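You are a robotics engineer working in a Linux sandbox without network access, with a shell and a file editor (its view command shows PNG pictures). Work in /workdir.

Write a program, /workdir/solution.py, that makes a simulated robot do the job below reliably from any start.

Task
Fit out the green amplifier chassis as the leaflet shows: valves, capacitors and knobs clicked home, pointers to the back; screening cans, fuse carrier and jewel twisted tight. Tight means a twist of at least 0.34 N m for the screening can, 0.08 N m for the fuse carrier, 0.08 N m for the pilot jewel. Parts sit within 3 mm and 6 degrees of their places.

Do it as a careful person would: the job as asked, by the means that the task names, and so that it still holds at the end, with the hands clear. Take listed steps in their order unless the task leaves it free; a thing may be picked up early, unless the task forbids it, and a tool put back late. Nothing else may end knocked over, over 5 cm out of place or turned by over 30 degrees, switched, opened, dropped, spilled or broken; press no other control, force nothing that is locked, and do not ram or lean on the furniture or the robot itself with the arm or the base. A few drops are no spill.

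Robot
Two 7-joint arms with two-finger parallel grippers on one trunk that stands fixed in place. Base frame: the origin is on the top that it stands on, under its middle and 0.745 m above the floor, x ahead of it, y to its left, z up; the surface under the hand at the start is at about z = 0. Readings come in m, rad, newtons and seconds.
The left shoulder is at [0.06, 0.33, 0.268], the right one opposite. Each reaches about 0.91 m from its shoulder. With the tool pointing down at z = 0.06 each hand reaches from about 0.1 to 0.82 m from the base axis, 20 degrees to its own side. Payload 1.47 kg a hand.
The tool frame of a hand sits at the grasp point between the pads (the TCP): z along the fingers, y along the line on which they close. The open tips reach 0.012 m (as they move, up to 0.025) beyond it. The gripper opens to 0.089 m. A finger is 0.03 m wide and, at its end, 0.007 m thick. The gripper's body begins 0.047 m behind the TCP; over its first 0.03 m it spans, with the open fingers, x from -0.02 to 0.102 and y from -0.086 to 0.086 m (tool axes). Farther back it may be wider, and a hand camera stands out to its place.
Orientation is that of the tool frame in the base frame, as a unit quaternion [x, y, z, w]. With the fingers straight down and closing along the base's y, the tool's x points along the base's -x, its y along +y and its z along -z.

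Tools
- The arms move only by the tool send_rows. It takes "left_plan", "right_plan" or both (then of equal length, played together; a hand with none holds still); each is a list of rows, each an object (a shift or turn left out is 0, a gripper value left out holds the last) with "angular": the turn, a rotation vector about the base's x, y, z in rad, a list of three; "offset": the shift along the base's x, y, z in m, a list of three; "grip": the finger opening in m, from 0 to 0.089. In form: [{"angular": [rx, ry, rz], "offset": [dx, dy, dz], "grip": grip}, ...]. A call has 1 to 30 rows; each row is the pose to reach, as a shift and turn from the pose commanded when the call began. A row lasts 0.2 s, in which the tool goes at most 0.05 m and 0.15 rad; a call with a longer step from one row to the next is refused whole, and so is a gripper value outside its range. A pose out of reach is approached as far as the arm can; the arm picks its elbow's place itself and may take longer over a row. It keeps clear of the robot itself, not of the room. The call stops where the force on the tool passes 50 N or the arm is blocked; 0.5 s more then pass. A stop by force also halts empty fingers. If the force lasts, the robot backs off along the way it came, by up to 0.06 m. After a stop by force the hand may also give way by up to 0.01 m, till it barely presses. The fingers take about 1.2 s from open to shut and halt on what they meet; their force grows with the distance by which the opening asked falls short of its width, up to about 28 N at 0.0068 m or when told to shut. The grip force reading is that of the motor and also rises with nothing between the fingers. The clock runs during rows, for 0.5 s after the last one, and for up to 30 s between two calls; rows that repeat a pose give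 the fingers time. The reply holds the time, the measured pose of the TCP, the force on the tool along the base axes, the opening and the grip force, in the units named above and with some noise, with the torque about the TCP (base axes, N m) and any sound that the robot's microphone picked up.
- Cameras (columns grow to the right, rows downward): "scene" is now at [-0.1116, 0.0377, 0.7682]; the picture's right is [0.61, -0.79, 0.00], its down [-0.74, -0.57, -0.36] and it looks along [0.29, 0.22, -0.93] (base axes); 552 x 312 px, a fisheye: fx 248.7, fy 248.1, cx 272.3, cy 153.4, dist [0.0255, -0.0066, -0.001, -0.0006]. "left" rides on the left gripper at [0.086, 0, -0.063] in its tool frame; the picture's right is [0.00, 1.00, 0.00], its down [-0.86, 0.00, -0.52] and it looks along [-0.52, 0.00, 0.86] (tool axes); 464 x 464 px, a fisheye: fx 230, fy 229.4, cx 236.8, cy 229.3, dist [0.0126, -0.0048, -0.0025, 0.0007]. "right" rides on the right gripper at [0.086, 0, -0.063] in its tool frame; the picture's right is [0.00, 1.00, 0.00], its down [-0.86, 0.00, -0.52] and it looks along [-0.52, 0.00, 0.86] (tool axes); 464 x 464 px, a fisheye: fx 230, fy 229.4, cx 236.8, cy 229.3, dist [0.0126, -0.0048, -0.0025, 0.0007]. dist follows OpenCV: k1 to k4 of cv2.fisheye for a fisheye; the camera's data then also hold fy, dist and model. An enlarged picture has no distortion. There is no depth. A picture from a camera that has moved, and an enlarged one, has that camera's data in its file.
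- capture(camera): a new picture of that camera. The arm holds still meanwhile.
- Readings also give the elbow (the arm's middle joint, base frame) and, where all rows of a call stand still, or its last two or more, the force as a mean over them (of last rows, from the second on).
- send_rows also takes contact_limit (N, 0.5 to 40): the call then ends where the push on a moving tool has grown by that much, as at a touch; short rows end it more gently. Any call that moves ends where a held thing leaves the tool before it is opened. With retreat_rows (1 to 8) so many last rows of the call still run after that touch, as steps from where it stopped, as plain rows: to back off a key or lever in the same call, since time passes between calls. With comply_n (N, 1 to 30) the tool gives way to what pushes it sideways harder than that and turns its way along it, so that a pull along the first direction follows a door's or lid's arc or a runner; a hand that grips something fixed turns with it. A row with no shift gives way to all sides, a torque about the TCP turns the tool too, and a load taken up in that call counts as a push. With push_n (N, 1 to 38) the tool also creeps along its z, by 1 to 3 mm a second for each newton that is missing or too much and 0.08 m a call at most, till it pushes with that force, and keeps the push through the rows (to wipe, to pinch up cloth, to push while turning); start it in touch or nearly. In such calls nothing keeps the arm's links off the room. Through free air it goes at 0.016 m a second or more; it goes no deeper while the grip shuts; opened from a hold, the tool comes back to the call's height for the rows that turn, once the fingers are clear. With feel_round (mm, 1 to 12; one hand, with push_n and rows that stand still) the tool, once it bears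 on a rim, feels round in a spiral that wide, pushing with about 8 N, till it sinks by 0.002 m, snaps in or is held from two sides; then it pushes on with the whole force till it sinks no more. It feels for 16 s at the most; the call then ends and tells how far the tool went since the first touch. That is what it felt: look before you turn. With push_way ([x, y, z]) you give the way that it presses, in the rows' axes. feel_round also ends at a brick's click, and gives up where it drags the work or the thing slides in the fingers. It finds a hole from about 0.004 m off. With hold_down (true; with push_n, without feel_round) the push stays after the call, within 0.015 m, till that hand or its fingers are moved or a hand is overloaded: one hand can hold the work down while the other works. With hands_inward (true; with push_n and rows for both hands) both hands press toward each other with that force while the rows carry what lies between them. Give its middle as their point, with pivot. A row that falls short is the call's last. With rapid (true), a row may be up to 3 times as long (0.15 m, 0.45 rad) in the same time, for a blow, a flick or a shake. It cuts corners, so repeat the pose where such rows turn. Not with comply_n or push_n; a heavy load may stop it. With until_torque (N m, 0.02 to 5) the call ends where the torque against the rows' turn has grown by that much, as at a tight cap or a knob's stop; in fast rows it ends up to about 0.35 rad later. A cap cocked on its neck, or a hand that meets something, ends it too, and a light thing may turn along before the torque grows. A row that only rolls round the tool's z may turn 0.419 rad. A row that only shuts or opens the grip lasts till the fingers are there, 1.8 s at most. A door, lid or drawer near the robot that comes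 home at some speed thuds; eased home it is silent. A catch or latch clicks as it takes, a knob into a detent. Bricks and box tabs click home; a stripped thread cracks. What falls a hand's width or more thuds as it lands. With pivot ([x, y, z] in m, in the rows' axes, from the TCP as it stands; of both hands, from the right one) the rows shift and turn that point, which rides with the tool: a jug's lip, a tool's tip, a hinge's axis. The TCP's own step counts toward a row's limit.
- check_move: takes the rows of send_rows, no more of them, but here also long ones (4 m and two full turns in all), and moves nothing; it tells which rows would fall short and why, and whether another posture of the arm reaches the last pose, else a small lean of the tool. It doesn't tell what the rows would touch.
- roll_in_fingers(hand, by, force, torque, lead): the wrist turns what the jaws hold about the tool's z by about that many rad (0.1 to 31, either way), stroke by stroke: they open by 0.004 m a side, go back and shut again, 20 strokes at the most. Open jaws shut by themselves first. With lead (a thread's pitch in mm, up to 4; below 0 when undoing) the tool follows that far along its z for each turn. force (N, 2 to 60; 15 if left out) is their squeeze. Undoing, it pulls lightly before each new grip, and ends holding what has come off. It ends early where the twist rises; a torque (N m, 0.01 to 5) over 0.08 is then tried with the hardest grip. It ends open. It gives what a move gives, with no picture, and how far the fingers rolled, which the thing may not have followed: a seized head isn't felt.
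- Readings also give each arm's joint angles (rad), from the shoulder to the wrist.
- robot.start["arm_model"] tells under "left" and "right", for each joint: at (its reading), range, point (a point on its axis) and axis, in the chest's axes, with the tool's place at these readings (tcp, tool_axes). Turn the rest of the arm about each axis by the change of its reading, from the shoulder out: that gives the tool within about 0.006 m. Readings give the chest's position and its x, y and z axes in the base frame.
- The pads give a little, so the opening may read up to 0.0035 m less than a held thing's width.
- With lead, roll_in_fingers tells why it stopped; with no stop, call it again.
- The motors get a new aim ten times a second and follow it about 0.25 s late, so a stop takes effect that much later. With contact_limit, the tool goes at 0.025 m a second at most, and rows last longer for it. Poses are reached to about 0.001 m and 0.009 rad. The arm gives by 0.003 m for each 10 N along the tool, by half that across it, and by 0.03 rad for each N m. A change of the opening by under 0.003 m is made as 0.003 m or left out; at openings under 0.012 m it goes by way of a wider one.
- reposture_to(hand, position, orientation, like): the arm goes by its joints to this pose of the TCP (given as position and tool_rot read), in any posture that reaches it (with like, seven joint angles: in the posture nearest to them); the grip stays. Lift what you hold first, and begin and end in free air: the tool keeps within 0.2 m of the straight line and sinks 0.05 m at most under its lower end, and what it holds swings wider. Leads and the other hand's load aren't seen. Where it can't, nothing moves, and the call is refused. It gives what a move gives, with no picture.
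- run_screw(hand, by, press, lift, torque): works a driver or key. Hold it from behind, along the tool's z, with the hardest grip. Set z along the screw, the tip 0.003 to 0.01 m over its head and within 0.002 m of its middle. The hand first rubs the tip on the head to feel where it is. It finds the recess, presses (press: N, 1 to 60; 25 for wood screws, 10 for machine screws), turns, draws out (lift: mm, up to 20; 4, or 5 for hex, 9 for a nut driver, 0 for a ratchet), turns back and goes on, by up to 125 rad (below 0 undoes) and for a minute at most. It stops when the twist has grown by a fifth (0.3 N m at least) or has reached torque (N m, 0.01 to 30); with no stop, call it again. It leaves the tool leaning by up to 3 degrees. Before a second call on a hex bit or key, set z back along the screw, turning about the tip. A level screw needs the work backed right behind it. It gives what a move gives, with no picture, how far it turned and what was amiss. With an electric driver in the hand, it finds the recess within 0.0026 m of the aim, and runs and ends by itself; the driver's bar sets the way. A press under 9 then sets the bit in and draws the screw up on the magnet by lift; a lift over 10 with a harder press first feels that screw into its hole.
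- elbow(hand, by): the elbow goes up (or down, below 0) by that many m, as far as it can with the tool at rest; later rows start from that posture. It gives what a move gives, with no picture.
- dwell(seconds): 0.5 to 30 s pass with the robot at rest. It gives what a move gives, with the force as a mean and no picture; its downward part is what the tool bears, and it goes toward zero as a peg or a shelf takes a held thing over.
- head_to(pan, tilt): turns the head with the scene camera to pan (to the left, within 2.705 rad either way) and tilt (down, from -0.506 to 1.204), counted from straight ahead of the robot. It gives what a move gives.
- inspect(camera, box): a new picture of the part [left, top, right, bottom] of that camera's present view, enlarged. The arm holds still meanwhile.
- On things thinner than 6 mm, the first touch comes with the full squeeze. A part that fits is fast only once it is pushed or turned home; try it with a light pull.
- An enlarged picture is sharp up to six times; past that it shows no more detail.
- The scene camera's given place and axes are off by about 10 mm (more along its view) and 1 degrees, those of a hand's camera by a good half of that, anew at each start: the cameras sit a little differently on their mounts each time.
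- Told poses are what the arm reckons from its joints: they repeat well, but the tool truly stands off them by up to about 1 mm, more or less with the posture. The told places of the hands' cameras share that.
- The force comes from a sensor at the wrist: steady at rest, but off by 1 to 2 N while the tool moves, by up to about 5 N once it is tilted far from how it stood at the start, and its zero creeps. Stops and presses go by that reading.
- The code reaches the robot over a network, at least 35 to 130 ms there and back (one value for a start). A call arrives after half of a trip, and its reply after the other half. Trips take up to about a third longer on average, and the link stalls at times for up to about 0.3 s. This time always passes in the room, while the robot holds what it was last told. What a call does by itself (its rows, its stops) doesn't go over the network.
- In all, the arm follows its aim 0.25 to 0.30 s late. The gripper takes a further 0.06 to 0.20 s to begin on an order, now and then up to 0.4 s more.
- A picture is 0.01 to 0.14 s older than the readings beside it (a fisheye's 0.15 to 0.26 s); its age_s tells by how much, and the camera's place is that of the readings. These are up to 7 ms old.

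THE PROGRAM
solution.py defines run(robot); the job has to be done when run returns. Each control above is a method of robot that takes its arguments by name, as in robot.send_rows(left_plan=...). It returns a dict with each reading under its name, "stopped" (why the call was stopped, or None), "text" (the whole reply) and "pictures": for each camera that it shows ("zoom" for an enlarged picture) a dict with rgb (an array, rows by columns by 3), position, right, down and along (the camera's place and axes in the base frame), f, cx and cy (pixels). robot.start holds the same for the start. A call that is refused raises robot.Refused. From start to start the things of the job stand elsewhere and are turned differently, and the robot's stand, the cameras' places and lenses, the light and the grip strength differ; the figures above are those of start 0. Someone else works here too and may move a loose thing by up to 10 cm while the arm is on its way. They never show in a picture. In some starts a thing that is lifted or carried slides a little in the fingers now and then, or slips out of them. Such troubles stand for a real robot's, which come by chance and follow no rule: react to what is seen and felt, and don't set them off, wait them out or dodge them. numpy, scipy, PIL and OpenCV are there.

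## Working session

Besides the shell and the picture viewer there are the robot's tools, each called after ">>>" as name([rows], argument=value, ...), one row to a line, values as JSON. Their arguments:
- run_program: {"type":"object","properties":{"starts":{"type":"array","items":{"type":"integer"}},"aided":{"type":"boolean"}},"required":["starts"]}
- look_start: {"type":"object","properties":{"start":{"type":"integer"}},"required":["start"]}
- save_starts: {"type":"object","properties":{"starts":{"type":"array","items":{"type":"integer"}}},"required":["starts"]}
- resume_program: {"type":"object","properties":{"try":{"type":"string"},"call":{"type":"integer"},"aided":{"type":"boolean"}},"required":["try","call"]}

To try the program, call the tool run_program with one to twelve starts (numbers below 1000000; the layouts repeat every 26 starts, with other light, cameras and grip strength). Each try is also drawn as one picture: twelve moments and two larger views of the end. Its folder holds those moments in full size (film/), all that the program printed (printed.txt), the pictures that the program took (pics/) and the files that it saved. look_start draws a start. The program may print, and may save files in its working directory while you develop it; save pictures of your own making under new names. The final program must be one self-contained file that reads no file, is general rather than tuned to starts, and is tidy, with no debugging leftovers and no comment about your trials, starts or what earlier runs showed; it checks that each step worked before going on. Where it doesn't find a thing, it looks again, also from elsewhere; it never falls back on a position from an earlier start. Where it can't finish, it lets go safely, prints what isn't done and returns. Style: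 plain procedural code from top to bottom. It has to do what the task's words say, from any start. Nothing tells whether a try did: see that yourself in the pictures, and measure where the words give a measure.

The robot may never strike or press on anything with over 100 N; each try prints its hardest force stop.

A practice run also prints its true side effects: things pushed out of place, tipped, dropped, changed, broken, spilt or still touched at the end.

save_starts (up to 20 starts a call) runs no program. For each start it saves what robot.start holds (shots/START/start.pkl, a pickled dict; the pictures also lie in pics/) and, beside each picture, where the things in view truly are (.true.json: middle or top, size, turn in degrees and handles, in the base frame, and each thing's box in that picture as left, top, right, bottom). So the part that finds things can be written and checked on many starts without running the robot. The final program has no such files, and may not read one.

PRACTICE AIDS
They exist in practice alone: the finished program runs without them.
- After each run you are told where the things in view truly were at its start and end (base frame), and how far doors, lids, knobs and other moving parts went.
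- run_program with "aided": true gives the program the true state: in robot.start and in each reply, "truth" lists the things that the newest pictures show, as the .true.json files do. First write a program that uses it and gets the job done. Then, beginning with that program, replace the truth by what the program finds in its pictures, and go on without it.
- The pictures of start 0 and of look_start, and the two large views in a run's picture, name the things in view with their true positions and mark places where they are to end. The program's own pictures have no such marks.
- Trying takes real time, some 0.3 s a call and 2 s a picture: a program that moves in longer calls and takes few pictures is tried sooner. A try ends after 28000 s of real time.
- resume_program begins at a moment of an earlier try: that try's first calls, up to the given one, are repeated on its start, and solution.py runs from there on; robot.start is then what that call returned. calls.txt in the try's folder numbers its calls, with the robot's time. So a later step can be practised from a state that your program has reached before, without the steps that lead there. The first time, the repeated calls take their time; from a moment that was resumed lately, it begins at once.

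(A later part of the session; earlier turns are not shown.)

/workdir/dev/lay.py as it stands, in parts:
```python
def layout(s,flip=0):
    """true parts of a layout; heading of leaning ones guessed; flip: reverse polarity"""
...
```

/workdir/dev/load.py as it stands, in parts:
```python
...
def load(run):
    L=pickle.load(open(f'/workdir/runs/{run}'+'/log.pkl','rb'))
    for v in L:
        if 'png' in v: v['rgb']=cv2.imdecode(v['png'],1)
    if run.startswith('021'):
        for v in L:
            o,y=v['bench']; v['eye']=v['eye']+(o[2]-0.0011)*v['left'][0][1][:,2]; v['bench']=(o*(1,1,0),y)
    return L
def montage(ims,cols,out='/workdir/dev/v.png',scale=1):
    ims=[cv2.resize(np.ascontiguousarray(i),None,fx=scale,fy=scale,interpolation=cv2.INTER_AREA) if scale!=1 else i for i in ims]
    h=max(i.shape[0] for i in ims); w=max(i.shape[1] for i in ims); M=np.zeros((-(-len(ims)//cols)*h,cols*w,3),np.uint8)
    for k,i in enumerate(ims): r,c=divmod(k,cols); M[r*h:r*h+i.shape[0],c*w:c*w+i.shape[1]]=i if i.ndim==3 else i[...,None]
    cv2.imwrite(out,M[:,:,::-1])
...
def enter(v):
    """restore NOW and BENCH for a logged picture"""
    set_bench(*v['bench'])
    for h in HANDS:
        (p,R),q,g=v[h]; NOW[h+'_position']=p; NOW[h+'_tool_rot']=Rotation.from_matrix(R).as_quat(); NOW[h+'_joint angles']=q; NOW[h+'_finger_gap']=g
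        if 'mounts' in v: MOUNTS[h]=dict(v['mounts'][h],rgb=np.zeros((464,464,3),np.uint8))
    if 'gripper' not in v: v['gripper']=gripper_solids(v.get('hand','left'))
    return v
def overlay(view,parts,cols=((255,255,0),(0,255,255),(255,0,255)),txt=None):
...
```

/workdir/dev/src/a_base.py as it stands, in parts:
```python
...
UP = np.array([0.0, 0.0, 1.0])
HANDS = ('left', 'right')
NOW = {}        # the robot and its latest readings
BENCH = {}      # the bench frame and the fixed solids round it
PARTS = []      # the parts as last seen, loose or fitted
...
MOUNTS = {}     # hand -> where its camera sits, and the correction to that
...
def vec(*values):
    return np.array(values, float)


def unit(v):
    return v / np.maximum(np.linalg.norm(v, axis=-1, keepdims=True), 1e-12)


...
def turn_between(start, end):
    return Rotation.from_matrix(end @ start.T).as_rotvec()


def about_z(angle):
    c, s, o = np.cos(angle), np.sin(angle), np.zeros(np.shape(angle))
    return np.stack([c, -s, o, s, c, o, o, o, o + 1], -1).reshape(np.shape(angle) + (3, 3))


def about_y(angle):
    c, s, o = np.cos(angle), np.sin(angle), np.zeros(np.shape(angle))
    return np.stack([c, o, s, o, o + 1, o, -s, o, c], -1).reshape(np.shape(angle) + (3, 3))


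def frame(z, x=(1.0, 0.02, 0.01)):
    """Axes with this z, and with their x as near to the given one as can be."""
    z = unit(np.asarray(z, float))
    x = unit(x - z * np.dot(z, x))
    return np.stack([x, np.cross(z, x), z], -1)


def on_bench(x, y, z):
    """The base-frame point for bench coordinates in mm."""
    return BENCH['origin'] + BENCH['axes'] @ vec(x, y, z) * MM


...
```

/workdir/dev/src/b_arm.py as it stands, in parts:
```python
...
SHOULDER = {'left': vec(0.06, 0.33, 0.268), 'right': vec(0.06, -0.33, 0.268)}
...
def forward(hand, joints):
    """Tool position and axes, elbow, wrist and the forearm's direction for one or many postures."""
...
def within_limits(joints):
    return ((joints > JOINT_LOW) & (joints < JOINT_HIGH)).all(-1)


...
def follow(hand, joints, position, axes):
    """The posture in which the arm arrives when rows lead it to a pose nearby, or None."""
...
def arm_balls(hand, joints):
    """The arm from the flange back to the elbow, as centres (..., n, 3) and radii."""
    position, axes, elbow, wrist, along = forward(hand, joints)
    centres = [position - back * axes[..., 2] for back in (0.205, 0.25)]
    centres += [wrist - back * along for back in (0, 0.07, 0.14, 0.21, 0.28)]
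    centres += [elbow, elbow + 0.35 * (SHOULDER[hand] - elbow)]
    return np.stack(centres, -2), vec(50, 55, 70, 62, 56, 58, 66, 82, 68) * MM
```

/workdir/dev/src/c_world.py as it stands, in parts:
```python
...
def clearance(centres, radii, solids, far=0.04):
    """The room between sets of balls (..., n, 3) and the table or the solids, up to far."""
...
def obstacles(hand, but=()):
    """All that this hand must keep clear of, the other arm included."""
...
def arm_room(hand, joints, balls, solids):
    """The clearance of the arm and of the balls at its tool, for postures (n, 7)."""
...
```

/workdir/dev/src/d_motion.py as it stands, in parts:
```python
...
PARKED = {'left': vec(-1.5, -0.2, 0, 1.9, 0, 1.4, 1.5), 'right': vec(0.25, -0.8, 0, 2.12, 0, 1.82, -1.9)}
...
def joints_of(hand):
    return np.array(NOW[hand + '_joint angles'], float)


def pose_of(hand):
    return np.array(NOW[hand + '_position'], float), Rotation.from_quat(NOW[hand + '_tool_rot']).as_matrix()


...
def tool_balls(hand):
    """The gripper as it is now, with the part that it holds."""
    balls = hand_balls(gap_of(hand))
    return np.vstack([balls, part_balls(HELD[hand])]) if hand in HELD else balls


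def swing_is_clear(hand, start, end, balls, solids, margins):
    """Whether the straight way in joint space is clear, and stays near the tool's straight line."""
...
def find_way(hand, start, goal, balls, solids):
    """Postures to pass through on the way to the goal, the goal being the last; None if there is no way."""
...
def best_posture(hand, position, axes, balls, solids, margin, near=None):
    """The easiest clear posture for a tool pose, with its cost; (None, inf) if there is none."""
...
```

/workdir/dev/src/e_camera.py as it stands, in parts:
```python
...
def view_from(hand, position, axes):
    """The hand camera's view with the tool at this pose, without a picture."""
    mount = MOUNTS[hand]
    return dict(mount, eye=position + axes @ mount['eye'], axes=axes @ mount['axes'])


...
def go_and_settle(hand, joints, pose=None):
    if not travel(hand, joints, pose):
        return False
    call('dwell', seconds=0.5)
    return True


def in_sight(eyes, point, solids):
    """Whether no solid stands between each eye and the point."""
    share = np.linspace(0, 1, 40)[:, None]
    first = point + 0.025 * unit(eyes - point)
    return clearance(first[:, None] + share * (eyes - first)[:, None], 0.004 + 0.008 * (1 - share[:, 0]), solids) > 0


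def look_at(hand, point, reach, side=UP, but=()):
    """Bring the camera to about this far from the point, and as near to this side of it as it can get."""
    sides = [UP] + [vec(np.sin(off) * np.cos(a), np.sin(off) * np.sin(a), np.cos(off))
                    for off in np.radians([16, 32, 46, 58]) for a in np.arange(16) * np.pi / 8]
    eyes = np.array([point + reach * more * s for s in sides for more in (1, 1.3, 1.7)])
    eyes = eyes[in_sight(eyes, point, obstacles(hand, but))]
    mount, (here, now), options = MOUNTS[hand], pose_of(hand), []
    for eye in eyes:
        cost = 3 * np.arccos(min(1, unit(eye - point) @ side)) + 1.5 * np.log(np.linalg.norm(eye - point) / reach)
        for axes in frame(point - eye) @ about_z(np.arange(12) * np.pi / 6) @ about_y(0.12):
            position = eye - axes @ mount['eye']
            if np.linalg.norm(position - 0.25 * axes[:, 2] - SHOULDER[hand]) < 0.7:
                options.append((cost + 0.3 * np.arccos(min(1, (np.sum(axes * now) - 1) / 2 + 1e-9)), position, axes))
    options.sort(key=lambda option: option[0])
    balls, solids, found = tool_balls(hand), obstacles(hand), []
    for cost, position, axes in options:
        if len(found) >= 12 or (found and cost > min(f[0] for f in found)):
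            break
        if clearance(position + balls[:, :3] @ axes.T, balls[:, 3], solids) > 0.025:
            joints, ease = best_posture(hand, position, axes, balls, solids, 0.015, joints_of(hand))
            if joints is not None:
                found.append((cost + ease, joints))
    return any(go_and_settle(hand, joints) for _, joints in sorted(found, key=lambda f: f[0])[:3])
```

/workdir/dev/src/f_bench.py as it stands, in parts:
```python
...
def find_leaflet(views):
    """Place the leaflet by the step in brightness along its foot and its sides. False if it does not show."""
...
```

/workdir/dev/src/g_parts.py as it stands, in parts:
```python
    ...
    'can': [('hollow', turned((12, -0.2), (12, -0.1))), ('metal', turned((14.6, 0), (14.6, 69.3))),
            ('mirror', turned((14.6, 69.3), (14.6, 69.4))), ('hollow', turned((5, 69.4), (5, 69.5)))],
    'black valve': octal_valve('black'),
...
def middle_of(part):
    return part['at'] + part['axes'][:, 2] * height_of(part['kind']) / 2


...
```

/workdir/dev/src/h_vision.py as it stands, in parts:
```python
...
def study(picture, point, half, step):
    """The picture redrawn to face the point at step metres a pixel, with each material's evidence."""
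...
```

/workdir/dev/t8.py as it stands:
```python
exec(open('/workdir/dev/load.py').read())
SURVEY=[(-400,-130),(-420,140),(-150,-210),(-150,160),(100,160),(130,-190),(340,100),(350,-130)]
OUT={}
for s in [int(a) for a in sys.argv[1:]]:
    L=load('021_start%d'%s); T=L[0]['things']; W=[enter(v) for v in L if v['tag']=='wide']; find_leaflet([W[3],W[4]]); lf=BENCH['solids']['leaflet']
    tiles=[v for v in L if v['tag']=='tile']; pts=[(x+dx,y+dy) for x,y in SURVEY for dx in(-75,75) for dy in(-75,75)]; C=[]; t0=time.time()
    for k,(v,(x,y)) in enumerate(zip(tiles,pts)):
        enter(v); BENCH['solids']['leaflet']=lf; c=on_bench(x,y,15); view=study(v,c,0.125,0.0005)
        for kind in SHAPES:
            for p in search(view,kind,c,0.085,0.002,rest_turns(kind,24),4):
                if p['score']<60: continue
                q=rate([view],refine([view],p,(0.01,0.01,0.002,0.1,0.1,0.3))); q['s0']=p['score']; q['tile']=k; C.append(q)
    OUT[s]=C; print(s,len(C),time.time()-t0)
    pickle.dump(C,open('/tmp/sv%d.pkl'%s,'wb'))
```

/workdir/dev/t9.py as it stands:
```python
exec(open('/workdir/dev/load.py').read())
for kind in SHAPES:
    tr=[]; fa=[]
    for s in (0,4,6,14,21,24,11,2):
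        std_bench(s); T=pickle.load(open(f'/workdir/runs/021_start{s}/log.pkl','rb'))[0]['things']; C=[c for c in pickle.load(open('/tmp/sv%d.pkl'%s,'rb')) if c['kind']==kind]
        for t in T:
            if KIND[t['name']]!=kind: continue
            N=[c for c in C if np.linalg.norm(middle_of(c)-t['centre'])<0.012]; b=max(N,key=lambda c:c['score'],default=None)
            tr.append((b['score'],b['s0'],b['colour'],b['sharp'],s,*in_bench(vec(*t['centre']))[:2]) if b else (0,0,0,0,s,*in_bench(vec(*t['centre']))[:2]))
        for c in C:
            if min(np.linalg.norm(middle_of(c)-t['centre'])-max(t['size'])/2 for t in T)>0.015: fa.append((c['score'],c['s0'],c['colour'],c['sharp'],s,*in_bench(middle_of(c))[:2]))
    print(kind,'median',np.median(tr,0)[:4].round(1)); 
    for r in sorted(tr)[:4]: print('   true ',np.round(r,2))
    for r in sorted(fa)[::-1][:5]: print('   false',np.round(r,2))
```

View /workdir/start0/pics/000_scene.png

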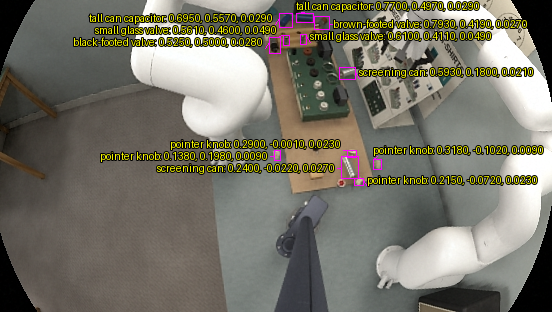

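```bash
cd /workdir/dev; sed -i "s/('hollow', turned((5, 69.4), (5, 69.5)))/('hollow', turned((5.8, 69.4), (5.8, 69.5)))/" src/g_parts.py; (OMP_NUM_THREADS=1 python3 t8.py 0 4 6 14 > /tmp/a.txt 2>&1 &) ; (OMP_NUM_THREADS=1 python3 t8.py 21 24 11 2 > /tmp/b.txt 2>&1 &); for f in e10 e11 e12 e13; do echo "#### $f"; cat $f.py | cut -c1-260; done; for r in 014_start10 015_start8 016_start8 017_start24; do echo "## $r"; cut -c1-200 ../runs/$r/printed.txt | head -50; done
```

```text
#### e10
def fine(h,total,step,n,tmax):
    done=0
    while done<total:
        rr=[dict(angular=[0,0,-step])]*3
        r=rows(h,rr,push_n=n) if n else rows(h,rr)
        done+=step
        print('%.2f yaw %.1f z %.1f'%(done,yawof(h),pose(h)[0][2]*1000),S[h+'_ft_force'],S[h+'_torque'],S[h+'_finger_gap'],extra(r))
        if abs(S[h+'_torque'][2])>tmax or 'crack' in r['text']: break
def run(robot):
    init(robot); h='left'
    move('right',A(0.22,-0.3,0.3))
    J=A(0.310,-0.065,0.03); p,R=place_cam(J,-135,0.2); go(h,p,R,0.05); dwell(); J=redpos(zoom(h,J,0.06),0.033); print(J); zoom(h,J,0.02)
    centre_pick(h,J,0.012+0.005+0.025,(-135,-225),0.04); dwell(); zoom(h,pose(h)[0]-A(0,0,0.022),0.022,'held')
    T=CH(-73,-62,0); R=down(-45)
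    go(h,T+A(0,0,0.2),R); move(h,T+A(0,0,0.084+0.030),R); dwell(); sh(h,'over'); zoom(h,T+A(0,0,0.08),0.025,'over')
    for n in (3,6):
        r=push(h,n,comply_n=1); sh(h,'push%d'%n,r)
    zoom(h,T+A(0,0,0.08),0.025,'in')
    for k in range(3):
        r=roll(h,by=8.0,lead=1.0,torque=0.1,force=15); print(yawof(h))
        zoom(h,CH(-73,-62,80),0.025,'in')
        if 'twist' in extra(r): break
    grip(h,0); fine(h,0.6,0.03,0,0.3)
    grip(h,0.04); up(h,0.06); dwell(); zoom(h,T+A(0,0,0.085),0.025,'done')
    # small valve
    V=A(0.610,0.411,0); R=down(-45)
    go(h,V+A(0,0,0.2),R,0.04); move(h,V+A(0,0,0.08),R); r=grip(h,0); sh(h,'grip',r); up(h,0.1)
    T=CH(85,-8,0)
    go(h,T+A(0,0,0.19),R); move(h,T+A(0,0,0.076+0.059+0.003),R); dwell(); sh(h,'over')
    for n in (4,12,22):
        r=push(h,n,comply_n=1); sh(h,'push%d'%n,r)
    grip(h,0.04); up(h,0.06); dwell(); zoom(h,T+A(0,0,0.1),0.035,'done'); tell('small',T)
    # can
    K=A(0.296,0.097,0); centre_pick(h,K,0.081,(-45,-135),0.05); tell('screen',K); up(h,0.03)
    R=down(45)
    go(h,T+A(0,0,0.23),R); move(h,T+A(0,0,0.126+0.069+0.003),R); dwell(); sh(h,'over'); zoom(h,T+A(0,0,0.126),0.035,'over'); tell('screen',T)
    for n in (3,3,6,10):
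        r=push(h,n,comply_n=1); sh(h,'push%d'%n,r)
    zoom(h,T+A(0,0,0.09),0.035,'in'); tell('screen',T)
    fine(h,2.5,0.1,5,0.1); tell('screen',T)
    fine(h,0.6,0.03,0,0.6); tell('screen',T)
    zoom(h,T+A(0,0,0.09),0.035,'in')
    save()
#### e11
def run(robot):
    init(robot); h='left'; T=CH(85,-8,0)
    sh(h,'start'); print(yawof(h))
    r=rows(h,[dict(angular=[0,0,-0.1*(i+1)]) for i in range(20)],push_n=5,until_torque=0.15); sh(h,'turn',r); print(yawof(h))
    zoom(h,T+A(0,0,0.09),0.035,'in'); tell('screen',T)
    for tq in (0.25,0.36,0.45,0.6,0.8,1.2):
        r=roll(h,by=1.0,torque=tq,force=40); print(tq,yawof(h))
        zoom(h,T+A(0,0,0.09),0.035,'in'); tell('screen',T)
        if 'crack' in r['text']: break
#### e12
def chk(h,p,R,tag):
    p0,R0=pose(h); w=Rot.from_matrix(R@R0.T).as_rotvec()
    r=S['robot'].check_move(left_plan=[dict(offset=(p+A(0,0,0.2)-p0).tolist(),angular=w.tolist()),dict(offset=(p-p0).tolist(),angular=w.tolist())])
    print(tag,{k:v for k,v in r.items() if k not in('pictures','truth') and not k.startswith(('left','right','chest'))})
def run(robot):
    init(robot); h='left'
    move('right',A(0.22,-0.3,0.35)); move('right',A(0.05,-0.56,0.42),down(-100)); print(S['right_position'],S['right_joint angles'],S['right_elbow'])
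    go(h,A(0.3,0.15,0.25),down(-45))
    for (x,y,yaw) in [(0.024,0.205,-90),(0.024,0.205,-140),(0.024,0.205,0),(0.078,0.233,-90),(0.078,0.233,-30),(0.153,0.233,-45),(0.181,0.325,0),(0.181,0.325,90),(0.181,0.325,180),(0.065,-0.05,0),(0.065,-0.05,180),(0.072,0.0,180)]:
        chk(h,A(x,y,0.03),down(yaw+180),(x,y,yaw))
    for pan,tilt in ((-1.2,1.0),(-2.2,1.0),(0.3,0.7)):
        note(robot.head_to(pan=pan,tilt=tilt)); cap('scene')
    for P,yaw in (((0.2,0.05,0.3),-135),((0.2,0.05,0.3),-45),((0.2,0.1,0.3),45)):
        go(h,A(*P),down(yaw+180 if 0 else yaw)); dwell(); cap(h)
    go(h,A(0.25,0.1,0.2),down(-160,35)); dwell(); cap(h)
    save()
#### e13
def part_solids(part): return []
def holding(hand): return True
SURVEY=[(-400,-130),(-420,140),(-150,-210),(-150,160),(100,160),(130,-190),(340,100),(350,-130)]
def run(robot):
    NOW.update(robot.start,robot=robot); note_mounts(robot.start['pictures'])
    print(find_chassis(),BENCH['origin'],np.degrees(BENCH['yaw']))
    for h in ('right','left'):
        take_turn(h); ok=calibrate(h); print(h,ok,BENCH['origin']*1000,np.degrees(BENCH['yaw']),MOUNTS[h]['fix'][:3]*1000,np.degrees(MOUNTS[h]['fix'][3:]),NOW['clock'])
    seen={}
    for x,y in SURVEY:
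        t=time.time(); ok=look_at(h,on_bench(x,y,15),0.36); print('survey',x,y,ok,in_bench(view_from(h,*pose_of(h))['eye']).round(),joints_of(h),'cpu %.1f'%(time.time()-t))
        keep(wide(h),'wide')
        for dx in (-80,80):
            for dy in (-80,80):
                keep(zoom(h,on_bench(x+dx,y+dy,15),0.11),'tile')
    for name,P,half,sides in [('block',(340,-58,30),0.05,[(0,-.6,.8),(-.6,0,.8)]),('rack',(-258,-5,25),0.12,[(0,0,1),(0,-.75,.66)]),('trans',(-118,55,100),0.08,[(0,-.75,.66),(0.7,-0.2,.7)]),('choke',(110,55,100),0.08,[(0,-.75,.66),(0.75,0,.66)]),('leaf',(200,2
        for s in sides:
            look_at(h,on_bench(*P),0.25,BENCH['axes']@unit(vec(*s)),but=list(BENCH['solids'])); keep(zoom(h,on_bench(*P),half),name)
    save()
## 014_start10
roll     t=189.4 [-72.5 -63.5  95.9] F [0.5, 0.6, 0.4] T [-0.04, 0.05, 0.03] gap 0.0336 gf 0.0 fingers rolled: 3.508 | strokes: 6 | stopped: the twist at the wrist rose to the torque asked for
-113.16131199741767
roll     t=201.5 [-72.8 -63.9  95.8] F [0.4, 1.7, 0.2] T [-0.1, 0.07, 0.05] gap 0.0324 gf 0.0 fingers rolled: 0.035 | strokes: 2 | stopped: the twist at the wrist rose to the torque asked for
-121.69708485585143
roll     t=222.9 [-72.4 -64.1  99.5] F [0.4, 0.5, 0.1] T [-0.07, 0.07, -0.02] gap 0.0216 gf 27.7 heard: pop | fingers rolled: 0.0 | strokes: 2 | stopped: it has come off its thread and is still held
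-121.10020138402263
[]
## 015_start8
[ 0.3284 -0.0663  0.033 ]
grip     t=12.5 [313.7 132.7  41.8] F [0.2, 0.5, 0.4] T [-0.07, 0.02, 0.0] gap 0.0179 gf 27.8 
grip     t=18.3 [313.1 133.6  41.9] F [-0.2, 0.2, 0.2] T [-0.04, -0.03, 0.0] gap 0.0179 gf 27.4 
over     t=29.5 [-73.4 -61.4 115.2] F [-0.2, 2.4, 2.7] T [0.1, 0.01, 0.01] gap 0.0175 gf 27.4 
push3    t=31.8 [-73.6 -62.9 111.8] F [-0.8, 2.2, 1.4] T [0.03, 0.03, 0.01] gap 0.0175 gf 27.8 
push6    t=33.9 [-73.6 -63.1 111.7] F [-0.1, -1.1, 5.8] T [-0.01, 0.02, 0.01] gap 0.0175 gf 28.2 
roll     t=54.0 [-74.1 -61.9 110.5] F [-0.4, 0.3, 0.3] T [-0.05, -0.06, 0.0] gap 0.026 gf 0.1 fingers rolled: 7.994 | strokes: 3
36.834550587252394
roll     t=91.8 [-73.5 -61.6 108.3] F [-0.5, 0.1, 0.2] T [-0.03, -0.08, 0.0] gap 0.0264 gf 0.0 fingers rolled: 7.994 | strokes: 4
118.24937366536136
roll     t=116.7 [-73.4 -61.9 107.5] F [-0.4, 0.0, 0.0] T [-0.01, -0.06, 0.0] gap 0.0268 gf 0.0 fingers rolled: 2.478 | strokes: 4 | stopped: the twist at the wrist rose to the torque asked for
-161.471656136234
0.03 yaw -162.8 z 107.3 [-0.4, 0.0, 0.2] [-0.02, -0.05, 0.12] 0.0185 
0.06 yaw -164.8 z 107.3 [-0.2, 0.0, 0.2] [-0.02, -0.03, 0.12] 0.0185 
0.09 yaw -166.1 z 107.3 [-0.5, -0.1, 0.4] [-0.01, -0.07, 0.12] 0.0185 
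0.12 yaw -168.1 z 107.3 [-0.4, 0.0, 0.2] [-0.02, -0.07, 0.13] 0.0185 
0.15 yaw -169.8 z 107.3 [-0.6, 0.1, 0.2] [-0.05, -0.09, 0.14] 0.0185 
0.18 yaw -171.4 z 107.3 [-0.7, 0.1, 0.1] [-0.04, -0.11, 0.14] 0.0185 
0.21 yaw -172.8 z 107.3 [-0.6, 0.3, 0.3] [-0.1, -0.09, 0.21] 0.0185 
0.24 yaw -174.7 z 107.5 [-0.5, 0.2, 0.0] [-0.08, -0.08, 0.2] 0.0185 
0.27 yaw -176.4 z 107.6 [-0.5, 0.1, 0.7] [-0.04, -0.06, 0.17] 0.0179 
0.30 yaw -178.2 z 107.8 [-0.6, 0.3, 0.5] [-0.08, -0.07, 0.16] 0.0179 
0.33 yaw -179.9 z 107.9 [-0.6, 0.4, 0.5] [-0.09, -0.07, 0.14] 0.0179 
0.36 yaw 178.3 z 108.0 [-0.5, 0.3, 0.5] [-0.08, -0.06, 0.13] 0.0179 
0.39 yaw 176.6 z 108.1 [-1.3, -0.1, 2.8] [-0.01, -0.01, 0.14] 0.0175 
0.42 yaw 175.0 z 108.2 [-1.7, 0.2, 3.0] [-0.08, -0.08, 0.17] 0.0175 
0.45 yaw 173.2 z 108.3 [-1.8, -0.1, 2.6] [-0.06, -0.09, 0.19] 0.0175 
0.48 yaw 171.6 z 108.4 [-1.5, 0.0, 2.7] [-0.07, -0.06, 0.21] 0.0175 
0.51 yaw 170.0 z 108.5 [-1.4, 0.2, 2.7] [-0.12, -0.04, 0.24] 0.0175 
0.54 yaw 168.3 z 108.2 [-1.6, -0.2, 2.6] [-0.07, -0.05, 0.24] 0.0175 
0.57 yaw 166.6 z 108.3 [-1.8, -0.2, 2.8] [-0.08, -0.08, 0.24] 0.0175 
0.60 yaw 164.7 z 108.4 [-2.0, -0.1, 2.6] [-0.08, -0.12, 0.23] 0.0175 
grip     t=153.6 [-223.    -5.2   80.2] F [-0.7, 0.4, 0.2] T [-0.06, -0.11, 0.01] gap 0.0208 gf 27.8 
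over     t=159.3 [ 85.2  -7.8 138.5] F [-0.8, 0.6, 0.1] T [-0.09, -0.11, 0.01] gap 0.0208 gf 27.8 
push4    t=161.5 [ 84.3  -7.9 135.5] F [-1.1, 1.8, 4.7] T [-0.05, -0.09, 0.01] gap 0.0208 gf 28.2 
push12   t=163.7 [ 84.6  -7.8 133.6] F [0.0, 0.1, 9.1] T [-0.11, -0.18, 0.02] gap 0.0208 gf 27.9 
push22   t=165.9 [ 84.4  -8.3 128.9] F [0.8, 0.4, 18.9] T [-0.21, -0.24, 0.0] gap 0.0208 gf 27.6 heard: snap
   truth small glass valve [84.8 -7.8 98. ] yaw -135.0 tilt 0 [0.07, 0.126]
grip     t=173.8 [221.4  -5.1  80.6] F [-0.7, 0.3, -0.1] T [-0.06, -0.1, 0.01] gap 0.0293 gf 27.9 
grip     t=179.3 [220.2  -4.7  81.4] F [-0.4, 0.3, 0.1] T [-0.08, -0.09, 0.0] gap 0.0293 gf 27.9 
   truth screening can [222.  -5. 166.] yaw -135.0 tilt 0 [0.131, 0.201]
over     t=189.6 [ 85.2  -8.3 197.7] F [-0.8, 0.5, -0.1] T [-0.08, -0.12, 0.01] gap 0.0293 gf 28.4 
   truth screening can [ 83.4  -7.8 163. ] yaw 45.0 tilt 1 [0.128, 0.198]
push3    t=191.8 [ 85.4  -8.1 187.9] F [-0.8, 0.3, 0.0] T [-0.06, -0.11, 0.01] gap 0.0293 gf 28.0 
push3    t=194.0 [ 85.1  -8.4 178.4] F [-0.9, 0.9, 0.1] T [-0.14, -0.14, 0.01] gap 0.0293 gf 27.8 
push6    t=196.2 [ 85.1  -8.1 159.3] F [-0.9, 0.4, 0.0] T [-0.06, -0.14, 0.01] gap 0.0293 gf 28.0 
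push10   t=198.4 [ 85.9  -7.8 136.5] F [-7.0, 1.3, 14.5] T [0.04, 0.08, -0.01] gap 0.0293 gf 27.7 
   truth screening can [ 84.8  -7.8 102. ] yaw 45.0 tilt 0 [0.067, 0.136]
0.10 yaw 39.2 z 136.4 [-2.1, -2.2, 2.6] [-0.03, -0.12, 0.02] 0.0293 
0.20 yaw 33.2 z 136.2 [-2.7, -1.2, 4.6] [-0.03, -0.04, 0.02] 0.0293 
## 016_start8
start    t=198.4 [ 86.   -7.8 136.4] F [-7.0, 1.3, 14.5] T [0.04, 0.08, -0.01] gap 0.0293 gf 27.5 
44.517360292817926
turn     t=202.0 [ 84.7  -9.3 133.9] F [-0.7, 0.3, 0.9] T [-0.08, -0.14, -0.14] gap 0.0293 gf 27.6 stopped in row 15 (left hand): the torque grew by the amount asked; the commanded pose is now the mea
-35.02210499838714
   truth screening can [84.8 -7.8 99. ] yaw -34.0 tilt 0 [0.065, 0.134]
roll     t=222.4 [ 85.5  -8.8 133.7] F [-0.9, 0.4, 0.4] T [-0.06, -0.13, 0.01] gap 0.0436 gf 0.0 fingers rolled: 0.017 | strokes: 2 | stopped: the twist at the wrist rose to the torque asked for
0.25 5.158315605431599
   truth screening can [84.8 -7.8 99. ] yaw -41.0 tilt 0 [0.064, 0.133]
roll     t=235.7 [ 85.1  -8.7 133.6] F [-0.9, 0.5, 0.0] T [-0.08, -0.15, 0.01] gap 0.0428 gf 0.1 fingers rolled: 0.017 | strokes: 2 | stopped: the twist at the wrist rose to the torque asked for
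0.36 -5.043836046646295
   truth screening can [84.8 -7.8 99. ] yaw -43.0 tilt 0 [0.064, 0.133]
roll     t=252.6 [ 84.8  -8.3 133.8] F [-0.8, 0.6, 0.4] T [-0.09, -0.12, 0.01] gap 0.0436 gf 0.0 fingers rolled: 0.681 | strokes: 2 | stopped: the twist at the wrist rose to the torque asked for
0.45 -1.1458785410545587
   truth screening can [84.8 -7.8 99. ] yaw -44.0 tilt 0 [0.064, 0.133]
roll     t=268.2 [ 84.5  -8.1 133.8] F [-0.9, 0.6, -0.1] T [-0.1, -0.14, 0.01] gap 0.0428 gf 0.0 fingers rolled: 0.995 | strokes: 2
0.6 3.0932174977063305
   truth screening can [84.8 -7.8 99. ] yaw -45.0 tilt 0 [0.064, 0.133]
roll     t=283.9 [ 84.8  -8.3 133.9] F [-1.1, 0.5, 0.4] T [-0.07, -0.17, 0.01] gap 0.0428 gf 0.1 fingers rolled: 0.995 | strokes: 2
0.8 6.881103556700373
   truth screening can [84.8 -7.8 99. ] yaw -45.0 tilt 0 [0.064, 0.133]
roll     t=298.6 [ 84.5  -7.9 133.7] F [-1.1, 1.0, 0.7] T [-0.15, -0.17, 0.01] gap 0.0432 gf 0.3 fingers rolled: 0.995 | strokes: 2
1.2 11.364428485407831
   truth screening can [84.8 -7.8 99. ] yaw -45.0 tilt 0 [0.064, 0.133]
## 017_start24
[0.0497, -0.5602, 0.4204] [-0.112, -1.15, -0.506, 2.037, -0.55, 2.129, -2.046] [-0.1901, -0.3269, 0.4299]
(0.024, 0.205, -90) {'stopped': None, 'text': "left hand would fall short: row 1, 2 (row 1: the arm would meet the robot's body; short by 0.163 m and 1.361 rad; another posture of the arm reaches the 
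(0.024, 0.205, -140) {'stopped': None, 'text': "left hand would fall short: row 1, 2 (row 1: the arm would meet the robot's body; short by 0.136 m and 0.716 rad; another posture of the arm reaches the
(0.024, 0.205, 0) {'stopped': None, 'text': "left hand would fall short: row 1, 2 (row 1: the arm would meet the robot's body; short by 0.051 m and 0.436 rad; no clear posture reaches the last pose fr
(0.078, 0.233, -90) {'stopped': None, 'text': "left hand would fall short: row 1, 2 (row 1: the arm would meet the robot's body; short by 0.129 m and 1.292 rad; no clear posture reaches the last pose 
(0.078, 0.233, -30) {'stopped': None, 'text': "left hand would fall short: row 1, 2 (row 1: the arm would meet the robot's body; short by 0.047 m and 0.576 rad; no clear posture reaches the last pose 
(0.153, 0.233, -45) {'stopped': None, 'text': 'left hand would fall short: row 2 (row 2: joint 2, 4 at its end (1 is at the shoulder); short by 0.076 m and 0.0 rad; another posture of the arm reaches 
(0.181, 0.325, 0) {'stopped': None, 'text': "left hand would fall short: row 2 (row 2: the arm would meet the robot's body; short by 0.19 m and 0.0 rad; no clear posture reaches the last pose from her
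(0.181, 0.325, 90) {'stopped': None, 'text': "left hand would fall short: row 1, 2 (row 1: the arm would meet the robot's body; short by 0.032 m and 0.122 rad; no clear posture reaches the last pose f
(0.181, 0.325, 180) {'stopped': None, 'text': "left hand would fall short: row 1, 2 (row 1: the arm would meet the robot's body; short by 0.047 m and 0.192 rad; no clear posture reaches the last pose 
(0.065, -0.05, 0) {'stopped': None, 'text': "left hand would fall short: row 2 (row 2: the arm would meet the robot's body; short by 0.033 m and 0.0 rad; no clear posture reaches the last pose from he
(0.065, -0.05, 180) {'stopped': None, 'text': "left hand would fall short: row 1, 2 (row 1: the arm would meet the robot's body; short by 0.107 m and 0.279 rad; no clear posture reaches the last pose 
(0.072, 0.0, 180) {'stopped': None, 'text': "left hand would fall short: row 1, 2 (row 1: the arm would meet the robot's body; short by 0.069 m and 0.209 rad; no clear posture reaches the last pose fr
```

```bash
cd /workdir/dev; python3 - <<'E'
import re
s=open('src/e_camera.py').read()
i=s.index('def look_at(')
s=s[:i]+'''def viewpoints(hand, point, reach, side, but, used):
    """Postures, best first, that put the camera about this far from the point, near to this side of it
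    and away from the eyes that were used before."""
    sides = [UP] + [vec(np.sin(off) * np.cos(a), np.sin(off) * np.sin(a), np.cos(off))
                    for off in np.radians([16, 32, 46, 58]) for a in np.arange(16) * np.pi / 8]
    eyes = np.array([point + reach * more * s for s in sides for more in (1, 1.3, 1.7)
                     if all(s @ unit(eye - point) < 0.93 for eye in used)])
    eyes = eyes[in_sight(eyes, point, obstacles(hand, but))]
    mount, now, options = MOUNTS[hand], pose_of(hand)[1], []
    for eye in eyes:
        cost = 3 * np.arccos(min(1, unit(eye - point) @ side)) + 1.5 * np.log(np.linalg.norm(eye - point) / reach)
        for axes in frame(point - eye) @ about_z(np.arange(12) * np.pi / 6) @ about_y(0.12):
            position = eye - axes @ mount['eye']
            if np.linalg.norm(position - 0.25 * axes[:, 2] - SHOULDER[hand]) < 0.7:
                options.append((cost + 0.3 * np.linalg.norm(turn_between(now, axes)), position, axes))
    options.sort(key=lambda option: option[0])
    balls, solids, found = tool_balls(hand), obstacles(hand), []
    for cost, position, axes in options:
        if len(found) >= 12 or (len(found) >= 5 and cost > min(f[0] for f in found)):
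            break
        if clearance(position + balls[:, :3] @ axes.T, balls[:, 3], solids) > 0.025:
            joints, ease = best_posture(hand, position, axes, balls, solids, 0.015, joints_of(hand))
            if joints is not None:
                found.append((cost + ease, joints))
    return [joints for _, joints in sorted(found, key=lambda f: f[0])]


def look_at(hand, point, reach, side=UP, but=(), used=()):
    return any(go_and_settle(hand, joints) for joints in viewpoints(hand, point, reach, side, but, used)[:5])
'''
open('src/e_camera.py','w').write(s)
E
cat > t12.py <<'E'
exec(open('/workdir/dev/load.py').read()); exec(open('/workdir/dev/lay.py').read())
v=enter(load('021_start0')[0])
hand='left'
for s in [int(a) for a in sys.argv[1:]] or range(26):
    for h in HANDS: NOW[h+'_joint angles']=PARKED[h]
    PARTS[:]=layout(s,0); line=[]; t0=time.time()
    for part in sorted(PARTS,key=lambda p:np.arctan2(p['at'][1]-0.33,p['at'][0]-0.06)):
        c=middle_of(part); used=[]; txt=''
        a=part['axes'][:,2]*(1,1,0); a=unit(a)*np.sign(a@(vec(0.35,0.25,0)-c)) if abs(part['axes'][2,2])<0.5 else unit((vec(0.35,0.25,0)-c)*(1,1,0))
        for side in (UP,unit(UP+0.9*a)):
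            V=viewpoints(hand,c,0.19,side,[part],used); ok=None
            for k,q in enumerate(V[:5]):
                if find_way(hand,joints_of(hand),q,tool_balls(hand),obstacles(hand)) is not None: ok=k; break
            if ok is None: txt+=' NONE(%d)'%len(V); continue
            p,R=forward(hand,q)[:2]; NOW['left_joint angles']=q; NOW['left_position']=p; NOW['left_tool_rot']=Rotation.from_matrix(R).as_quat()
            e=view_from(hand,p,R)['eye']; used.append(e); off=np.degrees(np.arccos(min(1,unit(e-c)@side)))
            if off>25 or ok or np.linalg.norm(e-c)>0.26: txt+=' k%d off%.0f d%.2f'%(ok,off,np.linalg.norm(e-c))
        if txt: line.append('%s%s:%s'%(part['kind'][:3],(c[:2]*1000).round().astype(int),txt))
    print(s,'%.0fs'%(time.time()-t0),' | '.join(line),flush=True)
E
sleep 100; cat /tmp/a.txt /tmp/b.txt; OMP_NUM_THREADS=1 timeout 400 python3 t12.py 0 2 4 6 11 14 21 24
```

```text
0 7s can[72  1]: k0 off32 d0.19 k0 off29 d0.19 | kno[217 -73]: k0 off28 d0.19 | bro[793 419]: NONE(12)
2 14s cap[841 443]: NONE(12) NONE(12) | cap[795 513]: NONE(12) | bro[843 646]: NONE(12) NONE(12)
4 6s bro[822 273]: NONE(12)
6 7s kno[128 182]: k0 off31 d0.19 | bro[796 404]: NONE(12) | cap[766 519]: NONE(12)
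11 8s bro[827 438]: NONE(12)
14 9s bro[893 545]: NONE(12) NONE(12)
21 8s cap[788 462]: NONE(12) | cap[814 623]: NONE(12)
24 9s fus[ 24 205]: k1 off16 d0.19 | cap[906 413]: NONE(12) NONE(12)
```

```bash
cd /workdir/dev; cat /tmp/a.txt /tmp/b.txt; OMP_NUM_THREADS=1 python3 t9.py; grep -h "no view" ../runs/021*/printed.txt
```

```text
0 387 38.9054753780365
4 373 41.07568287849426
6 377 41.740588665008545
14 384 64.65693879127502
knob median [2894.3 1806.3    2.4    0.9]
   true  [  0.     0.     0.     0.    21.   340.75 109.53]
   true  [   0.      0.      0.      0.     21.    343.58 -133.71]
   true  [1277.47 1597.23    1.19    0.56   24.    324.49   81.95]
   true  [1525.06 1603.25    0.96    0.7    14.    337.22 -192.4 ]
   false [2938.36 1963.68    2.28    0.87    2.   -370.24 -148.23]
   false [2617.71 1752.24    2.16    0.82    2.   -336.23 -147.64]
   false [2499.76 1784.35    2.26    0.74    2.   -357.09 -148.01]
   false [2465.34 1728.37    2.03    0.83    2.   -289.25 -146.97]
   false [1862.87 1779.75    1.73    0.63    2.   -310.75 -147.86]
no view brown-footed valve [0.793 0.419 0.027]
no view brown-footed valve [0.827 0.438 0.025]
no view brown-footed valve [0.827 0.438 0.025]
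no view brown-footed valve [0.893 0.545 0.016]
no view brown-footed valve [0.893 0.545 0.016]
no view tall can capacitor [0.841 0.443 0.026]
no view tall can capacitor [0.795 0.513 0.029]
no view tall can capacitor [0.795 0.513 0.029]
no view brown-footed valve [0.843 0.646 0.016]
no view brown-footed valve [0.843 0.646 0.016]
no view tall can capacitor [0.814 0.623 0.018]
no view fuse carrier [0.024 0.205 0.012]
no view tall can capacitor [0.906 0.413 0.018]
no view tall can capacitor [0.906 0.413 0.018]
no view brown-footed valve [0.822 0.273 0.016]
no view brown-footed valve [0.796 0.404 0.025]
no view tall can capacitor [0.766 0.519 0.028]Traceback (most recent call last):
  File "/workdir/dev/t9.py", line 5, in <module>
    std_bench(s); T=pickle.load(open(f'/workdir/runs/021_start{s}/log.pkl','rb'))[0]['things']; C=[c for c in pickle.load(open('/tmp/sv%d.pkl'%s,'rb')) if c['kind']==kind]
                                                                                                              ~~~~~~~~~~~^^^^^^^^^^^^^^^^^^^^^^^^^^^^^^
EOFError: Ran out of input
```

```bash
cd /workdir/dev; cat /tmp/b.txt; ps aux | grep t8 | head -3; cat > /tmp/d.py <<'E'
exec(open('/workdir/dev/load.py').read()); exec(open('/workdir/dev/lay.py').read())
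v=enter(load('021_start0')[0]); hand='left'
for h in HANDS: NOW[h+'_joint angles']=PARKED[h]
PARTS[:]=layout(2,0)
part=[p for p in PARTS if np.linalg.norm(middle_of(p)[:2]-(0.841,0.443))<0.01][0]; c=middle_of(part)
V=viewpoints(hand,c,0.19,UP,[part],[])
for q in V[:5]: print(q,within_limits(q),forward(hand,q)[0],arm_room(hand,q[None],tool_balls(hand),obstacles(hand)), [swing_is_clear(hand,q,q+0.01,tool_balls(hand),obstacles(hand),(0.02,0.02))], find_way(hand,PARKED[hand],q,tool_balls(hand),obstacles(hand)))
E
OMP_NUM_THREADS=1 python3 /tmp/d.py
```

```text
21 353 39.45064854621887
24 374 40.945770502090454
11 387 43.76175546646118
2 371 63.81804585456848
agent     4508  0.0  0.0   4320  2640 ?        S    08:00   0:00 grep t8
[ 0.279  1.089 -0.987  0.97   0.899  1.322 -0.48 ] True [0.763 0.446 0.144] [0.017] [False] None
[-0.416  1.046  0.749  0.941 -0.714  1.106  1.825] True [0.808 0.378 0.147] [0.016] [False] None
[-0.338  1.072  0.832  0.955 -1.088  1.386  0.929] True [0.772 0.375 0.129] [0.017] [False] None
[ 0.408  1.046 -0.824  1.047  0.681  1.01   1.313] True [0.806 0.365 0.139] [0.015] [False] None
[-0.767  1.11   1.204  1.373 -1.304  1.097  1.633] True [0.769 0.377 0.128] [0.016] [False] None
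```

```bash
cd /workdir/dev; cat >> /tmp/d.py <<'E'
q=V[0]; S=obstacles(hand); B=tool_balls(hand)
names=list(BENCH['solids'])+['o1','o2','o3']+['p']*100
for n,s in zip(names,S):
    r=arm_room(hand,q[None],B,[s])[0]
    if r<0.03: print(n,r)
print(arm_room(hand,PARKED[hand][None],B,S))
p,R=forward(hand,q)[:2]
for sh in (0.07,0.16):
    n=follow(hand,q,p+sh*UP,R); print(n, n is not None and (arm_room(hand,n[None],B,S), swing_is_clear(hand,n,q,B,S,(0.04,0.017))))
E
OMP_NUM_THREADS=1 python3 /tmp/d.py | tail -n +6; OMP_NUM_THREADS=1 python3 t9.py
```

```text
('left', 'shoulder') 0.016772491359721253
[0.04]
[ 0.195  1.051 -0.997  0.775  0.865  1.486 -0.415] (array([0.014]), False)
None False
knob median [2878.2 1823.5    2.4    0.9]
   true  [  0.     0.     0.     0.    21.   340.75 109.53]
   true  [   0.      0.      0.      0.     21.    343.58 -133.71]
   true  [1277.47 1597.23    1.19    0.56   24.    324.49   81.95]
   true  [1525.06 1603.25    0.96    0.7    14.    337.22 -192.4 ]
   false [1803.12 1059.49    0.89    0.73    6.   -138.16  -96.32]
   false [1681.31  742.3     1.07    0.72    4.    -58.61 -100.87]
   false [1676.33  802.17    1.14    0.63    2.   -132.46  -92.88]
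   false [1630.12  560.82    1.2     0.77   21.     -4.03  -92.22]
   false [1627.31  596.58    1.16    0.79    2.     -2.31  -92.74]
jewel median [2857.8 1558.9    2.3    1. ]
   true  [2747.27 1528.51    1.94    0.99    6.    186.61   41.65]
   true  [2857.77 1558.87    2.28    0.98    2.    388.84  -24.11]
   true  [3056.3  1838.83    2.55    0.99    0.    393.08   -0.78]
   false [3230.24 1789.54    2.57    0.99   11.    305.78   25.69]
   false [3062.64 1840.46    2.53    0.99   14.    325.85    6.15]
   false [2984.37 2183.13    2.59    1.     11.    306.11   26.28]
   false [2958.56 1987.03    2.47    0.99   14.    325.86    6.15]
   false [2935.53 1835.53    2.43    0.99   11.    305.67   25.74]
fuse median [2620.1 1828.7    2.6    1. ]
   true  [2057.72 1435.42    1.34    0.99   11.    335.1  -111.09]
   true  [2223.88 1819.43    1.9     0.94    6.    169.63 -116.74]
   true  [2414.31 1537.03    2.74    0.94   24.    336.51 -273.72]
   true  [2545.75 1838.03    2.25    0.97    0.    269.34  -56.64]
   false [873.27 344.03  -0.06   0.82   4.   418.33   6.91]
   false [ 646.02  213.26    0.69    0.56   24.   -302.34  162.6 ]
   false [627.26 541.19  -0.57   0.82   4.   419.88  12.13]
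   false [591.21 170.45   0.77   0.65   0.   205.55 218.4 ]
   false [486.22 210.99   0.71   0.59  14.   163.48 202.82]
capacitor median [9597.8 8311.1    2.7    0.9]
   true  [8072.16 7172.17    2.12    0.93    2.   -376.25   53.67]
   true  [8388.15 8318.04    2.28    0.89   24.   -251.8   164.69]
   true  [8428.01 7554.68    2.52    0.93   21.   -517.67  -10.68]
   true  [8595.05 7860.49    2.44    0.82   14.   -299.88  113.77]
   false [-754.3   259.62   -0.67    0.69   11.   -470.6   -93.27]
   false [-901.75  137.06   -0.75    0.7     4.   -468.42  -94.38]
small valve median [0. 0. 0. 0.]
   true  [   0.      0.      0.      0.      0.   -223.52  -74.32]
   true  [   0.      0.      0.      0.      0.   -223.52   65.69]
   true  [   0.      0.      0.      0.      0.   -223.52   -5.02]
   true  [   0.      0.      0.      0.      2.   -223.52   -4.31]
   false [3561.24 2198.94    1.55    0.73   11.   -127.63 -101.24]
   false [3290.61 3390.39    1.64    0.64    6.   -121.15  -99.69]
   false [3186.73 2893.37    1.53    0.69    6.    -94.34  -99.34]
   false [2972.77 2927.59    1.4     0.73   21.    -54.41  -99.17]
   false [2962.45 3061.94    1.49    0.76   21.    -19.21 -100.25]
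can median [7283.8 5870.9    2.1    0.9]
   true  [3739.02 3681.76    1.5     0.56   11.    427.73   35.28]
   true  [4086.54 2849.07    0.92    0.79   21.    421.36   78.42]
   true  [5684.8  4313.92    1.41    0.98    4.    175.29    4.88]
   true  [5726.43 4680.66    1.54    0.87   24.    390.25   77.  ]
   false [5057.03 5698.74    2.8     0.52    2.    188.28  251.19]
   false [4305.36 4281.51    2.47    0.64    0.    201.19  250.06]
   false [3776.48 4659.61    2.23    0.58   24.   -277.2   316.12]
   false [3455.7  3693.51    1.61    0.69    2.    188.52  206.76]
   false [3419.   3929.98    1.7     0.65   11.    177.25  213.1 ]
black valve median [10341.9  7653.2     2.5     0.9]
   true  [   0.      0.      0.      0.      2.   -291.4    -4.31]
   true  [9441.75 7612.41    2.45    0.96   11.   -292.81 -183.21]
   true  [9445.71 6981.97    2.27    0.92    4.   -301.3  -147.86]
   true  [9796.42 7122.58    2.48    0.92   21.   -297.06 -153.51]
   false [748.95 614.     0.24   0.57   0.   199.67 245.71]
   false [325.7  192.24  -0.17   0.62   2.     8.37 -87.79]
   false [-312.41  168.52   -0.84    0.73   21.    474.22 -166.79]
   false [-584.95   89.63   -0.38    0.54    6.    -22.32  -90.18]
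   false [-618.49   89.06   -0.76    0.52    0.    469.92 -165.82]
brown valve median [8171.2 5801.4    2.2    0.9]
   true  [   0.      0.      0.      0.     21.   -291.4    65.69]
   true  [6983.   3662.84    1.58    0.95    6.   -350.09  131.45]
   true  [7692.59 5655.49    2.12    0.9     4.   -275.84  242.47]
   true  [8126.41 4345.96    1.59    0.95   11.   -396.05  129.33]
```

```bash
cd /workdir/dev; sed -i 's/elbow + 0.35 \* (SHOULDER/elbow + 0.25 * (SHOULDER/' src/b_arm.py; (OMP_NUM_THREADS=1 python3 t12.py > /tmp/c.txt 2>&1 &); cat > /tmp/d.py <<'E'
exec(open('/workdir/dev/load.py').read())
SURVEY=[(-400,-130),(-420,140),(-150,-210),(-150,160),(100,160),(130,-190),(340,100),(350,-130)]
ims=[]
for s,ks in ((21,(24,27,29,31)),(24,(24,)),(14,(28,)),(11,(26,)),(0,(19,)),(2,(19,)),(11,(9,)),(21,(26,)),(6,(11,))):
    L=load('021_start%d'%s); T=L[0]['things']; W=[enter(v) for v in L if v['tag']=='wide']; find_leaflet([W[3],W[4]]); SO=BENCH['solids']
    tiles=[v for v in L if v['tag']=='tile']; pts=[(x+dx,y+dy) for x,y in SURVEY for dx in(-75,75) for dy in(-75,75)]
    C=pickle.load(open('/tmp/sv%d.pkl'%s,'rb'))
    for k in ks:
        v=enter(tiles[k]); BENCH['solids']=SO; view=study(v,on_bench(*pts[k],15),0.125,0.0005)
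        ims.append(overlay(view,sorted([c for c in C if c['tile']==k and c['score']>1200],key=lambda c:-c['score'])[:3],txt='%d %d %s n%d'%(s,k,pts[k],len(tiles))))
montage(ims,4,scale=0.8)
E
OMP_NUM_THREADS=1 python3 /tmp/d.py
```

```text
(no output)
```

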